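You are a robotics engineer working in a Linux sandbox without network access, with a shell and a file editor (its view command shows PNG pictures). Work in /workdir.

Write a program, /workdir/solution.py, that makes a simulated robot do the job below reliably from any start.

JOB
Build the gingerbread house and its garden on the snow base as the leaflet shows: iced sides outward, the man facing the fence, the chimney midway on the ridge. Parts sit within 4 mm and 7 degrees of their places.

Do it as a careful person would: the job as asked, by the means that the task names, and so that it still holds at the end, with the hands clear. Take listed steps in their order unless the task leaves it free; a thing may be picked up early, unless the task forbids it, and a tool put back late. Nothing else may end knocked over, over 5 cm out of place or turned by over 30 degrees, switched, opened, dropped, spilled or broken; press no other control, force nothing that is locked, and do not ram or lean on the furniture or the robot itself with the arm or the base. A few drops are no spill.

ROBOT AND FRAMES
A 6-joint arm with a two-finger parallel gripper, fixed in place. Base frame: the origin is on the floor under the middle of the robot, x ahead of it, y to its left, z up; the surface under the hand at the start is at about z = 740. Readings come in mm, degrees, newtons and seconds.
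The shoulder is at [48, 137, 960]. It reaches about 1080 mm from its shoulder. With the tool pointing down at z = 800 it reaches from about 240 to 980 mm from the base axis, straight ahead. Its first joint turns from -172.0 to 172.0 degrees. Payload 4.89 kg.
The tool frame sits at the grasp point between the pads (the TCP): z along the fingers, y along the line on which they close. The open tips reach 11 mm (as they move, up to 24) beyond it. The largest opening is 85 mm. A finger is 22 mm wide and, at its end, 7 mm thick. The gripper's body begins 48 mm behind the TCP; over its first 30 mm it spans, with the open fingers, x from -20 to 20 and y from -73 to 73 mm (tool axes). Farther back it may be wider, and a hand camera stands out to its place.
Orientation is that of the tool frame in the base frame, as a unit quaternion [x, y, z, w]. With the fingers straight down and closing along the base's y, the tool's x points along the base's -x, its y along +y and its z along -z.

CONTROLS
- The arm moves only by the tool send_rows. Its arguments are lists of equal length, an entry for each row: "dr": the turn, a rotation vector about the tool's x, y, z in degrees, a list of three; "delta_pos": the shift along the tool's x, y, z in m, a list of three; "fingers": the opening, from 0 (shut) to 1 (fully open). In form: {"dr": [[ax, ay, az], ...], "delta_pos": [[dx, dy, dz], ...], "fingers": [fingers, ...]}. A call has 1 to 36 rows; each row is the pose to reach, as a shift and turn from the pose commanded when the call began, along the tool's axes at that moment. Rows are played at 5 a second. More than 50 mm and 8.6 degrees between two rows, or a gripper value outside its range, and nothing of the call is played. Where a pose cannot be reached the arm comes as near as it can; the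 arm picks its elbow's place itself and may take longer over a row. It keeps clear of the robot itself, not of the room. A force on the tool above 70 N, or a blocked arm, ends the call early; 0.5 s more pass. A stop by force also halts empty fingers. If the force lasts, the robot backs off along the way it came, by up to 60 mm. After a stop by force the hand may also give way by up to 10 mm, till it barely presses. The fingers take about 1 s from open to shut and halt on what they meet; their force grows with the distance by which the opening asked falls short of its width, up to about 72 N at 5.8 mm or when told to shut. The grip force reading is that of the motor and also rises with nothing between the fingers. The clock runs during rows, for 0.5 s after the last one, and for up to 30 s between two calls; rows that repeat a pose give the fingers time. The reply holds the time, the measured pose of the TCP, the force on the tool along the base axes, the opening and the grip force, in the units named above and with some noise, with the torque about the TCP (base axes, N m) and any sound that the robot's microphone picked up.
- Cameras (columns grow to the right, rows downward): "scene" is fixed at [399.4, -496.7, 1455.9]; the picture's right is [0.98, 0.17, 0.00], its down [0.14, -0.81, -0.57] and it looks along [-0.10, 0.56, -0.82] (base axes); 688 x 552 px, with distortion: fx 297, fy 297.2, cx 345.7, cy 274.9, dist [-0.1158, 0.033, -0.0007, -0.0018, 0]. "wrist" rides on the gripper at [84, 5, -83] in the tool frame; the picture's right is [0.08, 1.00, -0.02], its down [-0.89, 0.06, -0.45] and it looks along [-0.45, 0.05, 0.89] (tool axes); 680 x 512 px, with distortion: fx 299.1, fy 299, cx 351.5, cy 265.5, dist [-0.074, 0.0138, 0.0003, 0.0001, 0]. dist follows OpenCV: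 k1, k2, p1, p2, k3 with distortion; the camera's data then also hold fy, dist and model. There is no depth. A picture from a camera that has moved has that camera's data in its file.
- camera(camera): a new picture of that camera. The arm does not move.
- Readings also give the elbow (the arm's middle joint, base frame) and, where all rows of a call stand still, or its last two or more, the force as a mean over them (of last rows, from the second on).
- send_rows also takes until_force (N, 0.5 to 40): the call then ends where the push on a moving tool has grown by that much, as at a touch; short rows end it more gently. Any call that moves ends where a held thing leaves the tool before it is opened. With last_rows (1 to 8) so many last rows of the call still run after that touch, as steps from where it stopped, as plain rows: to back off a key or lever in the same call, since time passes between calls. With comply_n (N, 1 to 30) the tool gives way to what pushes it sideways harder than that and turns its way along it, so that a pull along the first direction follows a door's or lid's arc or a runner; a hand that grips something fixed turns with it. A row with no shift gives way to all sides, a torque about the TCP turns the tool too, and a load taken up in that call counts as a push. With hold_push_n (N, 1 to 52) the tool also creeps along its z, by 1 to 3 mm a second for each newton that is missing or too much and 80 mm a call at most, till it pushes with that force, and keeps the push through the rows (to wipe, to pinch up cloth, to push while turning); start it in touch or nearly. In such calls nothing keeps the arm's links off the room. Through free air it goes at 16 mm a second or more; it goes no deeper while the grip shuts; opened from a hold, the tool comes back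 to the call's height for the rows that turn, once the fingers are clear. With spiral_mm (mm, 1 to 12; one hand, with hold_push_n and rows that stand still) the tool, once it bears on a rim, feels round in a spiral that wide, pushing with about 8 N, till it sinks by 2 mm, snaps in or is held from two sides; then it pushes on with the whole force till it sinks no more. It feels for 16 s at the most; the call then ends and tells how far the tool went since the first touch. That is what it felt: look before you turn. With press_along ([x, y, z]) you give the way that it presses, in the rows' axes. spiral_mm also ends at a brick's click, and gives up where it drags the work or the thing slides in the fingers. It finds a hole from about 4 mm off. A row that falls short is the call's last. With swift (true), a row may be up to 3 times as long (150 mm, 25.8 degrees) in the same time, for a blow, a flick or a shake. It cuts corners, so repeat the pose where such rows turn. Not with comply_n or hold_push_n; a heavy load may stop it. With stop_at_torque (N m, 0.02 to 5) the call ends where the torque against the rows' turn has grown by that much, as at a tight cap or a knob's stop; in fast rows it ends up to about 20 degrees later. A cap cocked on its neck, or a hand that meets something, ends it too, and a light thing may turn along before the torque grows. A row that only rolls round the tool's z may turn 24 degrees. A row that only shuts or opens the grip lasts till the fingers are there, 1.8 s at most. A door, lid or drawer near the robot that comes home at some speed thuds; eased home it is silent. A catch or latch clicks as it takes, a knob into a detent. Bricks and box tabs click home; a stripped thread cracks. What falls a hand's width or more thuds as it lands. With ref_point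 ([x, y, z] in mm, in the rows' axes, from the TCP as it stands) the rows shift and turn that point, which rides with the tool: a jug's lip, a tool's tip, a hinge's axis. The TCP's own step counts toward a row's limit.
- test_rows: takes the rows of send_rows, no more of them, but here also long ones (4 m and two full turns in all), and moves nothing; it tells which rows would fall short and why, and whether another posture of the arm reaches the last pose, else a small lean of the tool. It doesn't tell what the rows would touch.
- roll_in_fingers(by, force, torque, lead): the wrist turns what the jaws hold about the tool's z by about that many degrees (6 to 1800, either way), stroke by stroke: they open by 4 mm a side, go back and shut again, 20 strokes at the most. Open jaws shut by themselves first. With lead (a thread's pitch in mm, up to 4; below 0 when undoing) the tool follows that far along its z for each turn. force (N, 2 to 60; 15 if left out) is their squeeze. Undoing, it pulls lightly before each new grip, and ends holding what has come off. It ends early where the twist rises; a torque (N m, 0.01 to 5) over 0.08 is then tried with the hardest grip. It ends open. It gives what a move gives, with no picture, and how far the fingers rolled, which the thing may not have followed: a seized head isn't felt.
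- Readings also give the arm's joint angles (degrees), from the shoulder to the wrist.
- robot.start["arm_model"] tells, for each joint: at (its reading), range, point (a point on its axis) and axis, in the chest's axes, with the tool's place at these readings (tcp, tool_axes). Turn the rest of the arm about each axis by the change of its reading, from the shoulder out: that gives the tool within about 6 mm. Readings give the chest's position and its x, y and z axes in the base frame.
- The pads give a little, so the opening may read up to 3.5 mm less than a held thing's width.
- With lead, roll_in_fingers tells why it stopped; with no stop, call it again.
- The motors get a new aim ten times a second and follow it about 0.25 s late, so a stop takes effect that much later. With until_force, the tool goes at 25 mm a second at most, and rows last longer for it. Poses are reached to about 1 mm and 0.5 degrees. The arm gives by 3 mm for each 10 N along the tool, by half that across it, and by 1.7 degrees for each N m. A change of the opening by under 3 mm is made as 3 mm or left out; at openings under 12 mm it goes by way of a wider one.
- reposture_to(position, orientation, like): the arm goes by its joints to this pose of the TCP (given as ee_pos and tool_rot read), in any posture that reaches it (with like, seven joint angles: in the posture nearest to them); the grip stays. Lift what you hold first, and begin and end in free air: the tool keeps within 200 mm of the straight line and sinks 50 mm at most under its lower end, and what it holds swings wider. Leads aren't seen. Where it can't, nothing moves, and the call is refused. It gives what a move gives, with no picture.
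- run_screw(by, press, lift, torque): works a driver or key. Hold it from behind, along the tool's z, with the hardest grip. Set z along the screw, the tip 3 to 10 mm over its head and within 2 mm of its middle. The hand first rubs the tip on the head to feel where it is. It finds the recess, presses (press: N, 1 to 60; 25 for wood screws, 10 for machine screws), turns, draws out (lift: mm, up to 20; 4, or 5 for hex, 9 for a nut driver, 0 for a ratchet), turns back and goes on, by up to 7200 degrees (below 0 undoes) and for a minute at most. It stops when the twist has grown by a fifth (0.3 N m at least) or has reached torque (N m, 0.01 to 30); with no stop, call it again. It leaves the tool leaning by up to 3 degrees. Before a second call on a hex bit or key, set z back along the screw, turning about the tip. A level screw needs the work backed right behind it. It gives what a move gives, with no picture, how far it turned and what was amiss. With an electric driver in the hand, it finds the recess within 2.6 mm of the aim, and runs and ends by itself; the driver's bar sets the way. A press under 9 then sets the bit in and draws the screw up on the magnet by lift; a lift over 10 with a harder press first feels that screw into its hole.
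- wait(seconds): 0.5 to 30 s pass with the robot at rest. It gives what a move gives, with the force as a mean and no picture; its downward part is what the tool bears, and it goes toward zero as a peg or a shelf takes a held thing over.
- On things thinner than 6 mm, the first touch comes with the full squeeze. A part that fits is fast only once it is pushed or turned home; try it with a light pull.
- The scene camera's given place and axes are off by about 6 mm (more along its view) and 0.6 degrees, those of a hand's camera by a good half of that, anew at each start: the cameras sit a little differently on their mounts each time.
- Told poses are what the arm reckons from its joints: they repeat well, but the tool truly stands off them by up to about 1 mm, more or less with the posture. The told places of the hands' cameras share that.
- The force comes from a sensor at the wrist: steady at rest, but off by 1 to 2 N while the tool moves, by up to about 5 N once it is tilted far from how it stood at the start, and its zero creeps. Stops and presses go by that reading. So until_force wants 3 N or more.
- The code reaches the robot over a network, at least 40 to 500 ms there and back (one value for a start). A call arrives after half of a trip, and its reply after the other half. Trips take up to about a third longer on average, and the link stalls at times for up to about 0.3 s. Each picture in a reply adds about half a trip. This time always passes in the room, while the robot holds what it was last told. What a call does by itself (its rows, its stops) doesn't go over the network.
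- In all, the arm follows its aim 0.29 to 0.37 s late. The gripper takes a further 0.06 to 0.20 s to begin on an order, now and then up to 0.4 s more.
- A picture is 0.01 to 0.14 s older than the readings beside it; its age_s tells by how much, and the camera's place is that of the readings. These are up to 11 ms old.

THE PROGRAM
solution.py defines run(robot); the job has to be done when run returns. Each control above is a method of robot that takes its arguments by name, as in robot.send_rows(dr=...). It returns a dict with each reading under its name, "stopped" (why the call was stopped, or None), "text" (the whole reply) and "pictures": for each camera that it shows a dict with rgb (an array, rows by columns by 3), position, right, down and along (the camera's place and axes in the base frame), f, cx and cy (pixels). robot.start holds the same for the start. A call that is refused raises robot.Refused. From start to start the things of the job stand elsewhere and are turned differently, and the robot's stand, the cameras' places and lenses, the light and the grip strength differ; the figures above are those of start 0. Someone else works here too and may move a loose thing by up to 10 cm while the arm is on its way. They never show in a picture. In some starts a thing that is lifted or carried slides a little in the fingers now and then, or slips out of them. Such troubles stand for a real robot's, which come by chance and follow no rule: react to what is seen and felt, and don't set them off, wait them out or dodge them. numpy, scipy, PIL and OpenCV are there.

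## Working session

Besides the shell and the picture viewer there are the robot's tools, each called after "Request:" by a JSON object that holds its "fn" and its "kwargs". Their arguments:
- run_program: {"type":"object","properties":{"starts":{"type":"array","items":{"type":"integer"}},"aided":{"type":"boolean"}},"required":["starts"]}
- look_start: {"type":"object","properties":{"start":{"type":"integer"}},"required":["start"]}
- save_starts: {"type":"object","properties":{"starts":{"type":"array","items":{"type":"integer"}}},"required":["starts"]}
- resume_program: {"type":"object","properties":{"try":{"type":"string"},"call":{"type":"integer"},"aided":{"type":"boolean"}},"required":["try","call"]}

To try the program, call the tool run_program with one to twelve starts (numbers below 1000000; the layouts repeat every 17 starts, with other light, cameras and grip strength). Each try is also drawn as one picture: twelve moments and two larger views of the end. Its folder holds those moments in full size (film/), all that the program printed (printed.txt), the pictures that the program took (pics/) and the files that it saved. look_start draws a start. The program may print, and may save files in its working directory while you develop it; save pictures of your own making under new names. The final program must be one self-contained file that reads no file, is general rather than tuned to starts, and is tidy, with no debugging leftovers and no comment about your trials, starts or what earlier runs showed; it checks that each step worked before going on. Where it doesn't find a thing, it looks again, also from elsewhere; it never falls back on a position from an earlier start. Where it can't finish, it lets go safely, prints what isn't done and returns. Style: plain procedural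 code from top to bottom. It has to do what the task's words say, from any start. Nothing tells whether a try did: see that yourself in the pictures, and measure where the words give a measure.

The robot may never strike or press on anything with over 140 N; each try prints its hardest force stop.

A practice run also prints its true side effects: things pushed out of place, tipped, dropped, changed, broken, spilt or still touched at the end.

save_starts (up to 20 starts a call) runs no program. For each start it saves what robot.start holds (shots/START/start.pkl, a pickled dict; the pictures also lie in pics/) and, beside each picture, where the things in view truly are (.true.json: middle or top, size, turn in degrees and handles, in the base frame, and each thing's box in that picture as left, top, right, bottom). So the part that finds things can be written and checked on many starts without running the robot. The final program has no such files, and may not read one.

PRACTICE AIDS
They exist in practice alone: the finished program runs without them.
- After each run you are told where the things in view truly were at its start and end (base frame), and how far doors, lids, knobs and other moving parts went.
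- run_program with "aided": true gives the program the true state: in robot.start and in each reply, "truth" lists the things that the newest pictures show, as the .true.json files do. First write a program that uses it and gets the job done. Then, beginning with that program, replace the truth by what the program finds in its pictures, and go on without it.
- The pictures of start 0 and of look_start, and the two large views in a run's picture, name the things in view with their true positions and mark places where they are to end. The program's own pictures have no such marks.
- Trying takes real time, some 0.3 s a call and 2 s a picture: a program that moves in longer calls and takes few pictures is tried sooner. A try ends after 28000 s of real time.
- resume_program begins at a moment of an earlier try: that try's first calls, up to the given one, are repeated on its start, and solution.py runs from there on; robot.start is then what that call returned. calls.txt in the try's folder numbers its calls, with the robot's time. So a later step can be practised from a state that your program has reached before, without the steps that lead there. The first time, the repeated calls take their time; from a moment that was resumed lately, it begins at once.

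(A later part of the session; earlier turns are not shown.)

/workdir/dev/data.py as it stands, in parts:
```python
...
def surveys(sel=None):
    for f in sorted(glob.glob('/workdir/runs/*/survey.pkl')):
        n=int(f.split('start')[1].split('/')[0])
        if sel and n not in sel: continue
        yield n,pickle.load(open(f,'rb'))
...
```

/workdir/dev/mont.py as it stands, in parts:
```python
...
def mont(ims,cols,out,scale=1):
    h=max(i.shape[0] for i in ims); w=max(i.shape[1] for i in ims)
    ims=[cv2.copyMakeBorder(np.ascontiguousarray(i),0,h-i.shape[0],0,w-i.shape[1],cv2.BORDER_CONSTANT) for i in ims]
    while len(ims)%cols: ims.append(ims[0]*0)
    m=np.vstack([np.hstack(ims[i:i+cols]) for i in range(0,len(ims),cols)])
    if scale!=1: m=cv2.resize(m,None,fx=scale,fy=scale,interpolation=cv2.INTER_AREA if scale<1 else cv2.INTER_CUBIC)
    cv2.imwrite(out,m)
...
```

```bash
cd /workdir && cat dev/build.sh && cat dev/p1_motion.py && cat dev/p2_shapes.py
```

```text
#!/bin/bash
cd /workdir && cat dev/p[0-9]*.py > dev/prog.py && cat dev/prog.py "$@" > solution.py
"""Build the gingerbread house and its garden on the snow base.

All things are known by their shapes, up to one common scale. They are found by
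fitting the edges of these shapes to pictures of the hand's camera. Each part is
looked at, gripped, looked at in the hand, set in by touch and checked in its place.

Lengths are in mm and angles in degrees; poses are 4x4 matrices in the base frame.
"""
from functools import lru_cache
from itertools import product
from types import SimpleNamespace

import cv2
import numpy as np
from scipy import ndimage
from scipy.spatial.transform import Rotation

# What is known about the robot and the room; run() fills it.
W = SimpleNamespace()


# ---------------------------------------------------------------- poses

def shift(x=0.0, y=0.0, z=0.0):
    pose = np.eye(4)
    pose[:3, 3] = x, y, z
    return pose


def turn(x=0.0, y=0.0, z=0.0):
    """The turn about the rotation vector (x, y, z)."""
    pose = np.eye(4)
    pose[:3, :3] = cv2.Rodrigues(np.radians([x, y, z]))[0]
    return pose


def inv(pose):
    return np.linalg.inv(pose)


def apply(pose, points):
    return np.asarray(points, float) @ pose[:3, :3].T + pose[:3, 3]


def norm(vectors):
    return np.linalg.norm(vectors, axis=-1)


def unit(vectors):
    return vectors / (norm(vectors)[..., None] + 1e-12)


def rotvec(pose):
    return Rotation.from_matrix(pose[:3, :3]).as_rotvec(degrees=True)


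def gap(a, b):
    """The distance and the angle between two poses."""
    return norm(a[:3, 3] - b[:3, 3]), norm(rotvec(inv(a) @ b))


def sind(angle):
    return np.sin(np.radians(angle))


def cosd(angle):
    return np.cos(np.radians(angle))


def atand(y, x):
    return np.degrees(np.arctan2(y, x))


# ---------------------------------------------------------------- the arm

SHOULDER = np.array([60.0, 0.0, 960.0])
UPPER_ARM, FOREARM, WRIST_SIDE, WRIST_LINK, HAND_LENGTH = 425.0, 392.0, 134.0, 100.0, 242.0
STRETCH, FOLD, SPIN_RANGE = 813.0, 190.0, 167.0
OPEN = 85.0
DOWN = np.diag([-1.0, 1.0, -1.0, 1.0])


def arm_coords(pose):
    """A tool pose as (swing, radius, height, pitch, roll, spin), which follow the joints."""
    wrist = pose[:3, 3] - HAND_LENGTH * pose[:3, 2] - SHOULDER
    side = min(1.0, WRIST_SIDE / norm(wrist[:2]))
    swing = atand(wrist[1], wrist[0]) - np.degrees(np.arcsin(side))
    local = turn(z=-swing) @ shift(-SHOULDER[0]) @ pose
    pitch = atand(local[0, 2], -local[2, 2])
    roll = np.degrees(np.arcsin(np.clip(local[1, 2], -1, 1)))
    spin = atand(local[1, 0], local[1, 1])
    return np.array([swing, local[0, 3], local[2, 3], pitch, roll, spin])


def arm_pose(coords):
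    swing, radius, height, pitch, roll, spin = coords
    place = shift(radius, WRIST_SIDE + HAND_LENGTH * sind(roll), height)
    return (shift(SHOULDER[0]) @ turn(z=swing) @ place
            @ turn(y=-pitch) @ turn(x=roll) @ turn(z=-spin) @ DOWN)


def forearm_end(coords):
    """Where the forearm ends, outward and upward from the shoulder."""
    _, radius, height, pitch, roll, _ = coords
    length = HAND_LENGTH * cosd(roll)
    return np.array([radius - length * sind(pitch) - WRIST_LINK * cosd(pitch),
                     height - SHOULDER[2] + length * cosd(pitch) - WRIST_LINK * sind(pitch)])


def reachable(pose):
    coords = arm_coords(pose)
    return (FOLD < norm(forearm_end(coords)) <= STRETCH
            and abs(coords[4]) < 72 and abs(coords[5]) < SPIN_RANGE)


def within_reach(coords):
    """The same arm coordinates, drawn in or pushed out as far as the arm's length needs."""
    out, up = forearm_end(coords)
    least, most = (np.sqrt(max(span ** 2 - up ** 2, 0.0)) for span in (FOLD + 1, STRETCH - 0.1))
    return np.add(coords, [0, np.clip(out, max(least, 100), most) - out, 0, 0, 0, 0])


def bearing(point):
    return atand(point[1] - SHOULDER[1], point[0] - SHOULDER[0])


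# ---------------------------------------------------------------- moving

def take_reading(reply):
    W.tool = shift(*reply["ee_pos"])
    W.tool[:3, :3] = Rotation.from_quat(reply["tool_rot"]).as_matrix()
    W.width = reply["grip_width"]
    W.force = np.array(reply.get("mean force", reply["wrist_force"]))


def line(start, end, step=40.0, angle_step=7.0):
    """Poses along the straight way between two poses, without the first."""
    distance, angle = gap(start, end)
    count = max(1, int(np.ceil(max(distance / step, angle / angle_step))))
    move, spin = end[:3, 3] - start[:3, 3], rotvec(inv(start) @ end)
    return [shift(*move * part) @ start @ turn(*spin * part)
            for part in np.arange(1, count + 1) / count]


def follow(poses, **options):
    """Play poses as rows. False if a force or the arm's limits ended the move early."""
    for first in range(0, len(poses), 36):
        rows = [inv(W.tool) @ pose for pose in poses[first:first + 36]]
        reply = W.robot.send_rows(dr=[rotvec(row).tolist() for row in rows],
                                  delta_pos=[(row[:3, 3] / 1000).tolist() for row in rows],
                                  fingers=[W.opening / OPEN] * len(rows), **options)
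        take_reading(reply)
        distance, angle = gap(W.tool, poses[first + len(rows) - 1])
        if reply["stopped"] or distance > 8 or angle > 1.5:
            return False
    return True


# ---------------------------------------------------------------- solids

UPRIGHT = turn(x=90)
SIDEWAYS = turn(z=90) @ turn(x=90)


def box(width, depth, x=0.0, y=0.0):
    return np.array([(-1, -1), (1, -1), (1, 1), (-1, 1)]) * (width / 2, depth / 2) + (x, y)


def arc(radius, x=0.0, y=0.0, start=0.0, end=342.0, count=20):
    angles = np.linspace(start, end, count)
    return np.c_[x + radius * cosd(angles), y + radius * sind(angles)]


def mirrored(*half):
    """A whole outline from its right half, given from bottom to top."""
    return np.array([*half, *[(-x, y) for x, y in half[::-1] if x > 1e-6]], float)


def solid(outline, holes, colour, frame):
    """What prisms and turned solids share: a map of the distance from their outline."""
    step = max(0.4, np.ptp(outline, axis=0).max() / 350)
    corner = outline.min(0) - 3
    inside = np.zeros(((np.ptp(outline, axis=0) + 6) / step).astype(int)[::-1] + 1, np.uint8)
    for ring, value in [(outline, 1), *[(hole, 0) for hole in holes]]:
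        cv2.fillPoly(inside, [np.round((ring - corner) / step).astype(np.int32)], value)
    depth = np.maximum(ndimage.distance_transform_edt(inside) - 1, 0)
    field = (ndimage.distance_transform_edt(1 - inside) - depth) * step
    return SimpleNamespace(field=field, corner=corner, step=step, colour=colour,
                           frame=frame, unframe=inv(frame))


def prism(outline, low, high, colour=None, holes=(), frame=np.eye(4), scale=1.0):
    """An anticlockwise outline drawn out along z.

    Each sample of its edges holds a point, a direction and the normals of the two faces.
    """
    outline, low, high = np.array(outline) * scale, low * scale, high * scale
    holes = [np.array(hole)[::-1] * scale for hole in holes]
    piece = solid(outline, holes, colour, frame)
    spacing = max(1.5, np.ptp(outline, axis=0).max() / 80)
    up, edges = np.array([0.0, 0.0, 1.0]), []

    def add_edge(start, end, face, other_face):
        count = max(1, round(norm(end - start) / spacing))
        for part in (np.arange(count) + 0.5) / count:
            edges.append([start + (end - start) * part, unit(end - start), face, other_face])

    for ring in [outline, *holes]:
        ring = np.c_[ring, np.zeros(len(ring))]
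        outward = unit(np.cross(np.roll(ring, -1, axis=0) - ring, up))
        for k, point in enumerate(ring):
            add_edge(ring[k - 1] + high * up, point + high * up, outward[k - 1], up)
            add_edge(ring[k - 1] + low * up, point + low * up, outward[k - 1], -up)
            if np.cross(outward[k - 1], outward[k]) @ up > 0:
                add_edge(point + low * up, point + high * up, outward[k - 1], outward[k])
    piece.edges = np.array(edges) @ frame[:3, :3].T
    piece.edges[:, 0] += frame[:3, 3]
    cells = np.argwhere(piece.field < max(-2.5, 0.6 * piece.field.min()))
    cells = cells[np.random.default_rng(0).choice(len(cells), 40)]
    spots = cells[:, ::-1] * piece.step + piece.corner
    piece.skin = apply(frame, np.c_[spots, np.tile([low, high], 20)])
    piece.bounds = np.array([[*outline.min(0), low], [*outline.max(0), high]])
    piece.turned = False
    return piece


def lathe(profile, colour=None, scale=1.0):
    """A profile of (radius, z), from bottom to top, turned about z."""
    profile = np.array(profile) * scale
    piece = solid(mirrored(*profile), [], colour, np.eye(4))
    meridian = []
    for start, end in zip(profile, profile[1:]):
        count = max(1, round(norm(end - start) / 1.5))
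        across, up = unit(end - start)
        for part in (np.arange(count) + 0.5) / count:
            radius, z = start + (end - start) * part
            meridian.append([(radius, 0, z), (0, 1, 0), (up, 0, -across), (up, 0, -across)])
    piece.edges = np.concatenate([np.array(meridian) @ turn(z=angle)[:3, :3].T
                                  for angle in range(0, 360, 8)])
    radius, low, high = profile[:, 0].max(), profile[0, 1], profile[-1, 1]
    piece.skin = np.linspace((0, 0, low + radius / 2), (0, 0, high - radius / 2), 12)
    piece.bounds = np.array([[-radius, -radius, low], [radius, radius, high]])
    piece.turned = True
    return piece


def piece_distance(piece, points):
    """The signed distance of points, given in the piece's own frame, from its surface."""
    flat = points[..., :2]
    if piece.turned:
        flat = np.stack([norm(flat), points[..., 2]], axis=-1)
    cells = (flat - piece.corner) / piece.step
    kept = np.clip(cells, 0, np.array(piece.field.shape[::-1]) - 1)
    index = np.round(kept).astype(int)
    distance = piece.field[index[..., 1], index[..., 0]] + norm(cells - kept) * piece.step
    if piece.turned:
        return distance
    beyond = np.maximum(piece.bounds[0, 2] - points[..., 2], points[..., 2] - piece.bounds[1, 2])
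    return np.where((distance > 0) & (beyond > 0),
                    np.hypot(distance, beyond), np.maximum(distance, beyond))


def distance_to(thing, points):
    local = apply(inv(thing.pose), points)
    return np.min([piece_distance(piece, apply(piece.unframe, local))
                   for piece in thing.shape], axis=0)


def hidden_by(thing, points, eye, margin):
    """Which points the thing, grown by margin, hides from the eye."""
    hidden = np.zeros(len(points), bool)
    for piece in thing.shape:
        unplace = piece.unframe @ inv(thing.pose)
        start = apply(unplace, points)
        way = apply(unplace, eye) - start + 1e-9
        crossings = (piece.bounds[:, None] + [[[-margin]], [[margin]]] - start) / way
        enter = np.maximum(crossings.min(0).max(1), 0)
        leave = np.minimum(crossings.max(0).min(1), 1)
        near = np.flatnonzero((enter < leave) & ~hidden)
        if len(near):
            parts = np.linspace(enter[near], leave[near], 14)[..., None]
            hidden[near] = piece_distance(piece, start[near] + parts * way[near]).min(0) < margin
    return hidden


# ---------------------------------------------------------------- the hand's shape

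def tip_reach(width):
    """How far the fingertips stand beyond the tool's point at this opening."""
    return float(np.interp(width, [10, 20, 40, 60, 85], [24.7, 24.5, 22.9, 19.4, 11.3]))


@lru_cache(maxsize=None)
def hand_shape(width):
    y, z = width / 2, tip_reach(width)
    knuckle = np.array([min(63 + width / 7, 71), -65 - width * 0.29])
    pad = [(y, z), (y, z - 38), (y + 13.5, z - 42), (y + 13.5, z - 8), (y + 7, z - 7), (y + 7, z)]
    joint = [(y + 2, z - 38), (y + 2, z - 58), (y + 31, z - 58), (y + 29, z - 46), (y + 13, z - 40)]
    links = [(y + 2, z - 48), (6, -55), (20, -100), (42, -100), knuckle - (3, 12),
             knuckle + (1, 2), (y + 31, z - 52)]
    camera = [(37, -118), (37, -127), (73, -121), (101, -109), (91, -86), (63, -97)]
    pieces = [prism(outline, -half, half, frame=turn(z=side) @ SIDEWAYS)
              for side in (0, 180) for outline, half in ((pad, 11), (joint, 14), (links, 19.5))]
    return pieces + [
        prism(mirrored((43, -110), (43, -85), (18, -49)), -20, 20, frame=SIDEWAYS),
        prism(arc(39, end=330, count=12), -200, -103),
        prism(box(22, 38, -46), -125, -86),
        prism(camera, -20, 20, frame=UPRIGHT)]


@lru_cache(maxsize=None)
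def hand_points(width):
    """Points on the hand's edges, close together at the fingers."""
    points = np.concatenate([piece.edges[:, 0] for piece in hand_shape(width)])
    spacing = np.where(points[:, 2:] > 5, 3.0, 7.0)
    return points[np.unique(np.c_[np.round(points / spacing), spacing], axis=0, return_index=True)[1]]


# ---------------------------------------------------------------- the kit

SLOPE = 40.0
APEX = 72 + 55 * sind(SLOPE) / cosd(SLOPE)
BASE_TOP, BASE_FLOOR, RACK_TOP, RACK_FLOOR = 17.0, 6.0, 14.0, 4.0
HOUSE_Y = 48.0
RACK_ROWS = (-57.0, -19.0, 19.0, 57.0)
GUMDROP_HOLES = ((0, -38), (0, -68), (0, -98))
POP_HOLES = ((-46, -48), (-100, -52))
POP_STICK = 55.0


def on_slope(down, out):
    """A gable's point, so far down from the apex and so far out from the slope."""
    return down * cosd(SLOPE) + out * sind(SLOPE), APEX - down * sind(SLOPE) + out * cosd(SLOPE)


def kit_shapes(scale):
    """The shapes of all things. Flat parts stand in their xz plane, with the icing toward -y."""
    def slab(outline, low, high, colour, holes=()):
        return prism(outline, low, high, colour, holes, scale=scale)

    def flat(outline, thickness, colour, holes=()):
        return [prism(outline, -thickness / 2, thickness / 2, colour, holes, UPRIGHT, scale)]

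    slots = [box(111, 8, 0, HOUSE_Y + 55), box(111, 8, 0, HOUSE_Y - 55), box(33, 8, 88, -52)]
    for side in (-1, 1):
        slots += [box(8, 95, 51.5 * side, HOUSE_Y), box(21, 7, 108 * side, HOUSE_Y),
                  box(65, 8, 58 * side, -102)]
    slots += [arc(8.8, *hole) for hole in GUMDROP_HOLES]
    slots += [arc(3.5, *hole, end=324, count=10) for hole in POP_HOLES]
    peg = [on_slope(*p) for p in ((58, 0), (58, 10), (55.5, 13), (47.5, 13), (45, 10), (45, 0))]
    gable = mirrored((55, 0), (55, 72), *peg, (0, APEX))
    door = mirrored((12.5, 13), *arc(12.5, 0, 40, 0, 90, 5))
    fence = mirrored((32, 0), (32, 35), (24, 44), (16, 35), (8, 44), (0, 35))
    lower_tree = mirrored((10, 0), (10, 20), (28.5, 20), (15, 40), (22.5, 40), (12.4, 57.5),
                          (16.3, 57.5), (6.5, 72), (5.5, 72), (3.5, 68), (3.5, 47.5))
    upper_tree = mirrored((3.5, 30), (3.5, 0), (28.5, 0), (17, 22.3), (22.5, 22.3),
                          (12.8, 40), (16, 40), (0, 70))
    man = mirrored((0, 21), (3, 0), (16, 0), (15, 12), (10.5, 26), (9.7, 40.3),
                   *arc(5.2, 19, 45.5, -90, 90, 5), (7, 51), *arc(10, 0, 64, -60, 90, 8))
    return {
        "base": [slab(box(277, 237), 6, BASE_TOP, "white", slots),
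                 slab(box(288, 248), 0, 6, None)],
        "wall rack": [slab(box(130, 152), 0, RACK_TOP, None)],
        "figure rack": [slab(box(180, 152), 0, RACK_TOP, None)],
        "gable": flat(gable, 7, "brown"),
        "window gable": flat(gable, 7, "brown", [box(24, 24, 0, 58)]),
        "door gable": flat(gable, 7, "brown", [door]),
        "side wall": flat(box(94, 70, 0, 35), 7, "brown"),
        "fence": flat(fence, 7, "brown"),
        "man": flat(man, 7, "brown"),
        "lower tree": flat(lower_tree, 6, "green"),
        "upper tree": flat(upper_tree, 6, "green"),
        "roof": [slab(box(144, 83), 0, 7, "brown", [box(10, 15, x, -10) for x in (-55, 55)]),
                 slab(box(22, 22, 0, -4), 7, 22, "pink"),
                 slab(box(138, 3, 0, -37), 7, 8.5, "white")],
        "chimney": [*flat(mirrored((0, 11), (13, 0), (15, 0), (15, 38)), 24, "brown"),
                    slab(box(32, 26), 38, 42, "white")],
        "pop": [lathe(arc(11, 0, POP_STICK, -90, 90, 23), "pink", scale),
                lathe([(0, 0), *arc(1, 2, 1, -90, 0, 4), (3, POP_STICK - 11)], "white", scale)],
        **{colour + " gumdrop": [lathe([(0, 0), *arc(1, 7, 1, -90, 0, 10), *arc(8, 0, 17, 0, 90, 12)],
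                                       colour, scale)] for colour in ("red", "yellow", "purple")},
    }
```

```bash
cd /workdir && cat dev/p3_vision.py && cat dev/data.py && cat dev/mont.py && cat dev/t1.py && cat dev/x4.py
```

```text
# ---------------------------------------------------------------- pictures

def new_thing(kind, pose, shape=None):
    return SimpleNamespace(kind=kind, pose=pose, shape=shape or W.shapes[kind])


def as_picture(data, hand=None):
    """A camera's data in the form used here; hand is the hand as it stood, for its own camera."""
    told = shift(*data["position"])
    axes = np.array([data["right"], data["down"], data["along"]]).T
    told[:3, :3] = Rotation.from_matrix(axes).as_matrix()
    return SimpleNamespace(
        told=told, hand=hand, cache={},
        rgb=cv2.GaussianBlur(np.asarray(data["rgb"], np.float32), (0, 0), 0.7),
        focal=np.array([data["f"], data.get("fy", data["f"])]),
        centre=np.array([data["cx"], data["cy"]]),
        dist=np.array(data.get("dist", np.zeros(5)), float))


def camera_of(picture):
    return picture.told @ W.mount_error if picture.hand else picture.told


def project(picture, points, camera=None):
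    """The pixels of points; those that the lens can't see lie far outside the picture."""
    local = apply(inv(camera_of(picture) if camera is None else camera), points)
    depth = np.maximum(local[..., 2], 1e-3)
    x, y = local[..., 0] / depth, local[..., 1] / depth
    k1, k2, p1, p2, k3 = picture.dist
    rr = np.minimum(x * x + y * y, 4.0)
    gain = 1 + rr * (k1 + rr * (k2 + rr * k3))
    bent = np.stack([x * gain + 2 * p1 * x * y + p2 * (rr + 2 * x * x),
                     y * gain + 2 * p2 * x * y + p1 * (rr + 2 * y * y)], axis=-1)
    return np.where(rr[..., None] < 4.0, bent * picture.focal + picture.centre, -999.0)


def sample(image, pixels):
    """The image's values at pixels, for an array of pixels of any shape."""
    flat = pixels.reshape(-1, 2).astype(np.float32)
    grid = np.pad(flat, ((0, 512 - len(flat) % 512), (0, 0))).reshape(-1, 512, 2)
    values = cv2.remap(image, grid, None, cv2.INTER_LINEAR, borderMode=cv2.BORDER_REPLICATE)
    values = values.reshape(-1, *image.shape[2:])[:len(flat)]
    return values.reshape(pixels.shape[:-1] + image.shape[2:])


def in_frame(picture, pixels, border=5):
    size = np.array(picture.rgb.shape[1::-1])
    return ((pixels > border) & (pixels < size - 1 - border)).all(axis=-1)


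def in_sight(picture, points, owner=None, others=()):
    """Which points the picture shows, past their owner, the other things and the hand."""
    seen = in_frame(picture, project(picture, points))
    eye = camera_of(picture)[:3, 3]
    screens = [(thing, 0.8) for thing in others if thing is not owner]
    screens += [(thing, margin) for thing, margin in ((owner, -0.4), (picture.hand, 1.5)) if thing]
    for thing, margin in screens:
        if seen.any():
            seen[seen] = ~hidden_by(thing, points[seen], eye, margin)
    return seen


def visible_edges(picture, things, others=()):
    """Points, directions and weights of the edges of things that the picture should show."""
    eye, found = camera_of(picture)[:3, 3], []
    for thing in things:
        rows = []
        for piece in thing.shape:
            points, along, face, other_face = np.moveaxis(piece.edges @ thing.pose[:3, :3].T, 1, 0)
            points = points + thing.pose[:3, 3]
            view = unit(eye - points)
            facing = np.sort([(face * view).sum(1), (other_face * view).sum(1)], axis=0)
            if piece.turned:
                keep, weight = abs(facing[0]) < 0.07, np.ones(len(points))
                along = unit(np.cross(face, view))
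            else:
                keep = (facing[1] > 0.04) & (abs((along * view).sum(1)) < 0.985)
                weight = np.where(facing[0] < 0.04, 1.0, 0.25) * norm(np.cross(along, view))
            rows.append(np.c_[points, along, weight][keep])
        rows = np.concatenate(rows)
        found.append(rows[in_sight(picture, rows[:, :3], thing, [*things, *others])])
    found = np.concatenate(found)
    return found[:, :3], found[:, 3:6], found[:, 6]


def edge_normals(picture, points, along):
    direction = unit(project(picture, points + 0.5 * along) - project(picture, points))
    return direction[:, ::-1] * (1, -1)


# ---------------------------------------------------------------- fitting edges

FAINT = 0.03


def nearest_edges(picture, pixels, normals, radius):
    """For each pixel, the offset along its normal to the likeliest edge, and that edge's clarity."""
    steps = np.arange(-int(radius) - 3, int(radius) + 4)
    sideways = normals[:, ::-1] * (1, -1)
    grid = (pixels[:, None, None] + steps[:, None, None] * normals[:, None, None]
            + np.array([[-1.3], [0], [1.3]]) * sideways[:, None, None])
    profile = sample(picture.rgb, grid).mean(axis=2)
    slope = norm(profile[:, 2:] - profile[:, :-2]) / 2
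    before, peak, after = slope[:, :-2], slope[:, 1:-1], slope[:, 2:]
    offsets = steps[2:-2] + np.clip(0.5 * (before - after) / (before - 2 * peak + after - 1e-6), -1, 1)
    contrast = peak / (norm(profile[:, 2:-2]) + 35) * ((peak >= before) & (peak > after))
    best = np.argmax(np.sqrt(contrast) * np.exp(-(offsets / radius) ** 2), axis=1)
    offsets, contrast = offsets[np.arange(len(best)), best], contrast[np.arange(len(best)), best]
    return offsets, contrast ** 2 / (contrast ** 2 + FAINT ** 2)


def fit_edges(pictures, edges, pixels_for, values, spread, radii):
    """Adjust values till pixels_for(picture, points, values) lie on edges in the pictures.

    spread tells how far from zero each value is likely to be, and radii how far to look for
    edges in each round. Returns the values and the share of the edges that were found.
    """
    free = np.flatnonzero(spread)
    prior = np.diag(1 / np.array(spread, float)[free] ** 2)
    nudges = np.eye(len(values))[free] * 0.01
    normals = [edge_normals(picture, points, along) for picture, (points, along, _) in zip(pictures, edges)]
    weights = np.concatenate([weight for _, _, weight in edges])
    values, share = np.array(values, float), 0.0
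    for radius in radii if weights.sum() > 3 else ():
        slopes, found = [], []
        for picture, (points, _, _), normal in zip(pictures, edges, normals):
            pixels = pixels_for(picture, points, values)
            slopes.append([((pixels_for(picture, points, values + nudge) - pixels) * normal).sum(1) * 100
                           for nudge in nudges])
            found.append(nearest_edges(picture, pixels, normal, radius))
        slopes = np.concatenate(slopes, axis=1).T
        offsets, clarity = np.concatenate(found, axis=1)
        step = np.zeros(len(free))
        for tolerance in (radius, radius / 2, radius / 3, radius / 3):
            trust = weights * clarity / (1 + ((offsets - slopes @ step) / tolerance) ** 2) ** 2
            weighted = slopes.T * trust / max(1.0, radius / 2) ** 2
            step = np.linalg.solve(weighted @ slopes + prior, weighted @ offsets - prior @ values[free])
        values[free] += step
        share = np.average(clarity * np.exp(-((offsets - slopes @ step) / 1.3) ** 2), weights=weights)
    return values, share


def nudged(frame, values):
    """The move that shifts and turns things by six values, taken in the given frame."""
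    return frame @ shift(*values[:3]) @ turn(*values[3:6]) @ inv(frame)


def moved(things, move):
    return [new_thing(thing.kind, move @ thing.pose, thing.shape) for thing in things]


def refine(things, pictures, spread, others=(), frame=None, radius=5.0):
    """The small common move that makes things fit the pictures, and how well they then fit."""
    frame = things[0].pose if frame is None else frame
    values = np.zeros(6)
    for radii in ((radius, radius * 0.6), (max(2.0, radius * 0.4), 2.0, 1.5)):
        move = nudged(frame, values)
        edges = [visible_edges(picture, moved(things, move), others) for picture in pictures]

        def pixels_for(picture, points, trial):
            return project(picture, apply(nudged(frame, trial) @ inv(move), points))

        values, share = fit_edges(pictures, edges, pixels_for, values, spread, radii)
    return nudged(frame, values), share


def edge_maps(picture, blur):
    """For each of eight directions, how clear an edge with that normal runs near each pixel."""
    if ("edges", blur) not in picture.cache:
        dx, dy = (cv2.Sobel(picture.rgb, cv2.CV_32F, *order) / 8 for order in ((1, 0), (0, 1)))
        level = (norm(picture.rgb) + 35) ** 2
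        even, odd = (dx * dx - dy * dy).sum(2) / level, (2 * dx * dy).sum(2) / level
        scale = np.hypot(even, odd) + (1.3 * FAINT) ** 2
        disc = cv2.getStructuringElement(cv2.MORPH_ELLIPSE, (2 * blur - 1,) * 2)
        maps = []
        for angle in range(0, 360, 45):
            agree = np.maximum((even * float(cosd(angle)) + odd * float(sind(angle))) / scale, 0)
            maps.append(cv2.GaussianBlur(cv2.dilate(agree ** 2, disc), (0, 0), 0.6 * blur))
        maps = np.array(maps) - 0.5 * np.roll(maps, 4, axis=0)
        picture.cache["edges", blur] = (maps * 120).astype(np.int8)
    return picture.cache["edges", blur]


def search(things, pictures, moves, shifts, others=(), blur=3):
    """Try each move of the things with each shift; for each move, its best score and whole move."""
    results = []
    for move in moves:
        total, weight_sum = np.zeros(len(shifts)), 10.0
        for picture in pictures:
            points, along, weight = visible_edges(picture, moved(things, move), others)
            some = slice(None, None, len(points) // 150 + 1)
            points, along, weight = points[some], along[some], weight[some]
            normals = edge_normals(picture, points, along)
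            bins = np.round(atand(normals[:, 1], normals[:, 0]) / 22.5).astype(int) % 8
            pixels = project(picture, points + shifts[:, None])
            inside = in_frame(picture, pixels, 0)
            pixels = np.round(pixels * inside[..., None]).astype(int)
            total += (edge_maps(picture, blur)[bins, pixels[..., 1], pixels[..., 0]] * inside) @ weight
            weight_sum += weight.sum()
        results.append((total.max() / weight_sum / 120, shift(*shifts[total.argmax()]) @ move))
    return sorted(results, key=lambda result: -result[0])


def disc_of_shifts(radius, step, axes=np.eye(3)[:2]):
    ticks = np.arange(-(radius // step), radius // step + 1) * step
    grid = np.array(list(product(ticks, ticks)))
    return grid[norm(grid) <= radius + step / 2] @ axes
import pickle,glob,numpy as np,cv2,sys
sys.path.insert(0,'/workdir'); sys.path.insert(0,'/workdir/dev')
from mont import mont
def surveys(sel=None):
    for f in sorted(glob.glob('/workdir/runs/*/survey.pkl')):
        n=int(f.split('start')[1].split('/')[0])
        if sel and n not in sel: continue
        yield n,pickle.load(open(f,'rb'))
from prog import *
def pics_of(d,tag=None):
    return [as_picture(v['pic'],new_thing('hand',v['tool'],hand_shape(85)[:-1])) for v in d['views'] if tag in (None,v['tag'])]
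def overlay(p,things,others=(),zoom=1,crop=None,col=(0,255,0)):
    im=cv2.resize(np.clip(p.rgb,0,255).astype(np.uint8)[:,:,::-1],None,fx=zoom,fy=zoom,interpolation=cv2.INTER_CUBIC)
    P,A,w=visible_edges(p,things,others); uv=(project(p,P)+.5)*zoom-.5
    for (u,v),ww in zip(uv,w): cv2.circle(im,(int(round(u)),int(round(v))),0 if zoom<2 else 1,col if ww>.26 else (255,200,0),-1)
    if crop:
        c=(uv.min(0)+uv.max(0))/2 if len(uv) else np.array([340,256])*zoom
        im=cv2.getRectSubPix(im,(crop,crop),(float(int(c[0])+.5),float(int(c[1])+.5)))
    return im
import sys,pickle,cv2,numpy as np
def mont(ims,cols,out,scale=1):
    h=max(i.shape[0] for i in ims); w=max(i.shape[1] for i in ims)
    ims=[cv2.copyMakeBorder(np.ascontiguousarray(i),0,h-i.shape[0],0,w-i.shape[1],cv2.BORDER_CONSTANT) for i in ims]
    while len(ims)%cols: ims.append(ims[0]*0)
    m=np.vstack([np.hstack(ims[i:i+cols]) for i in range(0,len(ims),cols)])
    if scale!=1: m=cv2.resize(m,None,fx=scale,fy=scale,interpolation=cv2.INTER_AREA if scale<1 else cv2.INTER_CUBIC)
    cv2.imwrite(out,m)
if __name__=='__main__':
    cols=int(sys.argv[1]); sc=float(sys.argv[2]); ims=[]
    for f in sys.argv[3:]:
        im=pickle.load(open(f,'rb'))['pic']['rgb'][:,:,::-1].copy() if f.endswith('pkl') else cv2.imread(f)
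        cv2.putText(im,f.split('/')[-1],(5,25),0,0.8,(0,0,255),2); ims.append(im)
    mont(ims,cols,'tmp/a.png',sc)
from data import *
import time
out={}
nom=kit_shapes(1.0)
for n,d in surveys():
    t=d['start']['truth'][0]; st=(t['size'][0]+t['size'][1])/536
    W.mount_error=np.eye(4); W.shapes=nom; s=round(st*50)/50
    P=pics_of(d); t0=time.time()
    pose=shift(*t['centre'][:2],t['foot_top_z'][0])@turn(z=t['yaw'])
    for radii in ((10,8,6,5,4),(3,2,2,1.5)):
        W.shapes=kit_shapes(s); base=new_thing('base',pose)
        E=[visible_edges(p,[base]) for p in P]
        def pf(p,pts,v):
            return project(p,apply(nudged(pose,v)@pose,apply(inv(pose),pts)*(1+v[6]/100)),camera_of(p)@shift(*v[7:10])@turn(*v[10:]))
        v,share=fit_edges(P,E,pf,np.zeros(13),[20,20,20,0.1,0.1,5,5,5,5,5,1,1,1],radii)
        pose=nudged(pose,v)@pose; s*=1+v[6]/100; W.mount_error=W.mount_error@shift(*v[7:10])@turn(*v[10:])
    print(n,round(share,2),np.round(pose[:3,3]-[*t['centre'][:2],(t['foot_top_z'][0]+t['foot_top_z'][1]+t['centre'][2])/3-9*st],1),round(atand(pose[1,0],pose[0,0])-t['yaw'],1),np.round(pose[:2,2]*57.3,2),round(s/st,4),np.round(W.mount_error[:3,3],1),np.round(rotvec(W.mount_error),2),round(time.time()-t0,1))
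    out[n]=(pose,s,W.mount_error)
pickle.dump(out,open('/workdir/tmp/cal.pkl','wb'))

import pickle
def sweep(a,b):
    for n in range(1,200):
        P=[arm_pose(within_reach(a+(b-a)*k/n)) for k in range(n+1)]
        if all(gap(p,q)[0]<42 and gap(p,q)[1]<7 for p,q in zip(P,P[1:])): return P[1:]
def campose(c):
    T=shift(*c['position']); T[:3,:3]=np.array([c['right'],c['down'],c['along']]).T; return T
def view_pose(point,distance,pitch,roll,spin):
    spot=apply(W.mount,distance*unit(np.array([0,-0.15,1])))
    c=np.array([bearing(point),600,900,pitch,roll,spin],float)
    for _ in range(8):
        e=turn(z=-c[0])[:3,:3]@(point-apply(arm_pose(c),spot))
        c[:3]+=atand(e[1],norm((point-SHOULDER)[:2])),e[0],e[2]
    return within_reach(c)
def run(robot):
    W.robot=robot; W.opening=OPEN; take_reading(robot.start)
    W.mount=inv(W.tool)@campose(robot.start['pictures']['wrist'])
    B=np.array(robot.start['truth'][0]['centre']); az=bearing(B)
    out=[]
    def go(c,tag):
        ok=follow(sweep(arm_coords(W.tool),c)+[arm_pose(c)])
        if not ok: print('fail',tag,np.round(c))
        r=robot.camera(camera='wrist'); out.append(dict(tag=tag,pic=r['pictures']['wrist'],tool=W.tool,truth=r['truth']))
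    for sw,rad,pi in [(-55,480,0),(-30,480,0),(-5,480,0),(20,480,0),(28,750,0),(10,750,0),(-8,750,0),(-26,750,0),(-44,750,0),(-62,750,0)]:
        go(within_reach([az+sw-(8 if rad<600 else 0),rad,1050,pi,0,0]),'survey')
    for d,p,r,s in [(300,0,0,0),(280,22,0,0),(250,0,-20,80),(250,15,0,160),(250,-20,0,0),(250,0,20,-80),(250,0,0,-160)]:
        c=view_pose(B,d,p,r,s); c[2]=max(c[2],905)
        go(within_reach(c),'cal')
    pickle.dump(dict(start=robot.start,views=out),open('survey.pkl','wb'))
```

View /workdir/start0/pics/000_scene.png

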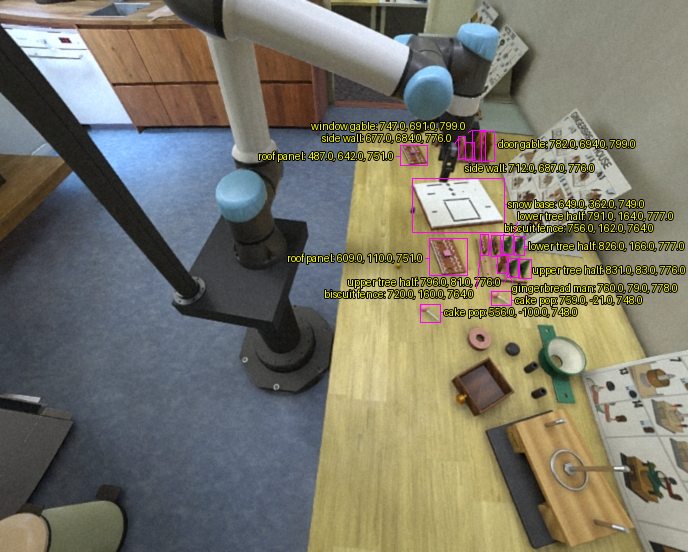

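```bash
cd /workdir && python -c "
import sys; sys.path.insert(0,'dev')
from data import *
for n,d in surveys([102]):
    for t in d['start']['truth']: print(t)
    print([k for k in d['start']])
    ims=[v['pic']['rgb'][:,:,::-1] for v in d['views'][:12]]
    mont(ims,4,'tmp/a.png',0.7)
"; ls shots runs
```

```text
{'name': 'snow base', 'centre': [649.0, 362.0, 749.0], 'size': [266.0, 229.0, 17.0], 'yaw': -162.0, 'tilt': 0, 'foot_top_z': [740.0, 757.0]}
{'name': 'window gable', 'centre': [747.0, 691.0, 799.0], 'size': [102.0, 6.0, 109.0], 'yaw': 96.0, 'tilt': 0, 'foot_top_z': [744.0, 853.0]}
{'name': 'door gable', 'centre': [782.0, 694.0, 799.0], 'size': [102.0, 6.0, 109.0], 'yaw': 96.0, 'tilt': 0, 'foot_top_z': [744.0, 853.0]}
{'name': 'side wall', 'centre': [712.0, 687.0, 776.0], 'size': [87.0, 6.0, 65.0], 'yaw': 96.0, 'tilt': 0, 'foot_top_z': [744.0, 809.0]}
{'name': 'roof panel', 'centre': [487.0, 642.0, 751.0], 'size': [133.0, 77.0, 20.0], 'yaw': -72.0, 'tilt': 0, 'foot_top_z': [740.0, 761.0]}
{'name': 'lower tree half', 'centre': [826.0, 166.0, 777.0], 'size': [54.0, 6.0, 67.0], 'yaw': 93.0, 'tilt': 0, 'foot_top_z': [744.0, 811.0]}
{'name': 'upper tree half', 'centre': [831.0, 83.0, 776.0], 'size': [54.0, 6.0, 65.0], 'yaw': -87.0, 'tilt': 0, 'foot_top_z': [744.0, 809.0]}
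{'name': 'biscuit fence', 'centre': [756.0, 162.0, 764.0], 'size': [59.0, 6.0, 41.0], 'yaw': 93.0, 'tilt': 0, 'foot_top_z': [744.0, 785.0]}
{'name': 'cake pop', 'centre': [762.0, -22.0, 748.0], 'size': [20.0, 20.0, 61.0], 'yaw': -115.0, 'tilt': 81, 'foot_top_z': [733.0, 762.0]}
{'name': 'side wall', 'centre': [677.0, 684.0, 776.0], 'size': [87.0, 6.0, 65.0], 'yaw': 96.0, 'tilt': 0, 'foot_top_z': [744.0, 809.0]}
{'name': 'roof panel', 'centre': [609.0, 110.0, 751.0], 'size': [133.0, 77.0, 20.0], 'yaw': -73.0, 'tilt': 0, 'foot_top_z': [740.0, 761.0]}
{'name': 'lower tree half', 'centre': [791.0, 164.0, 777.0], 'size': [54.0, 6.0, 67.0], 'yaw': 93.0, 'tilt': 0, 'foot_top_z': [744.0, 811.0]}
{'name': 'upper tree half', 'centre': [796.0, 81.0, 776.0], 'size': [54.0, 6.0, 65.0], 'yaw': -87.0, 'tilt': 0, 'foot_top_z': [744.0, 809.0]}
{'name': 'biscuit fence', 'centre': [720.0, 160.0, 764.0], 'size': [59.0, 6.0, 41.0], 'yaw': 93.0, 'tilt': 0, 'foot_top_z': [744.0, 785.0]}
{'name': 'cake pop', 'centre': [561.0, -103.0, 748.0], 'size': [20.0, 20.0, 61.0], 'yaw': -122.0, 'tilt': 81, 'foot_top_z': [733.0, 762.0]}
{'name': 'gingerbread man', 'centre': [760.0, 79.0, 778.0], 'size': [45.0, 6.0, 68.0], 'yaw': 93.0, 'tilt': 0, 'foot_top_z': [744.0, 813.0]}
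['stopped', 'text', 't', 'ee_pos', 'tool_rot', 'wrist_force', 'ft_torque', 'grip_width', 'finger_force', 'joint angles', 'elbow', 'chest position', 'chest axes', 'truth', 'pictures', 'arm_model']
runs:
002_start1
003_start1
005_start11
006_start11
007_start102
007_start103
007_start104
007_start105
007_start106
007_start107
007_start108
007_start109
007_start110
008_start111
008_start112
008_start113
008_start114
008_start115
008_start116
008_start117
008_start118
008_start3

shots:
0
1
10
1008
11
12
13
14
15
16
17
18
19
2
2001
25
3
3002
35
4
42
5
52
6
7
8
9
```

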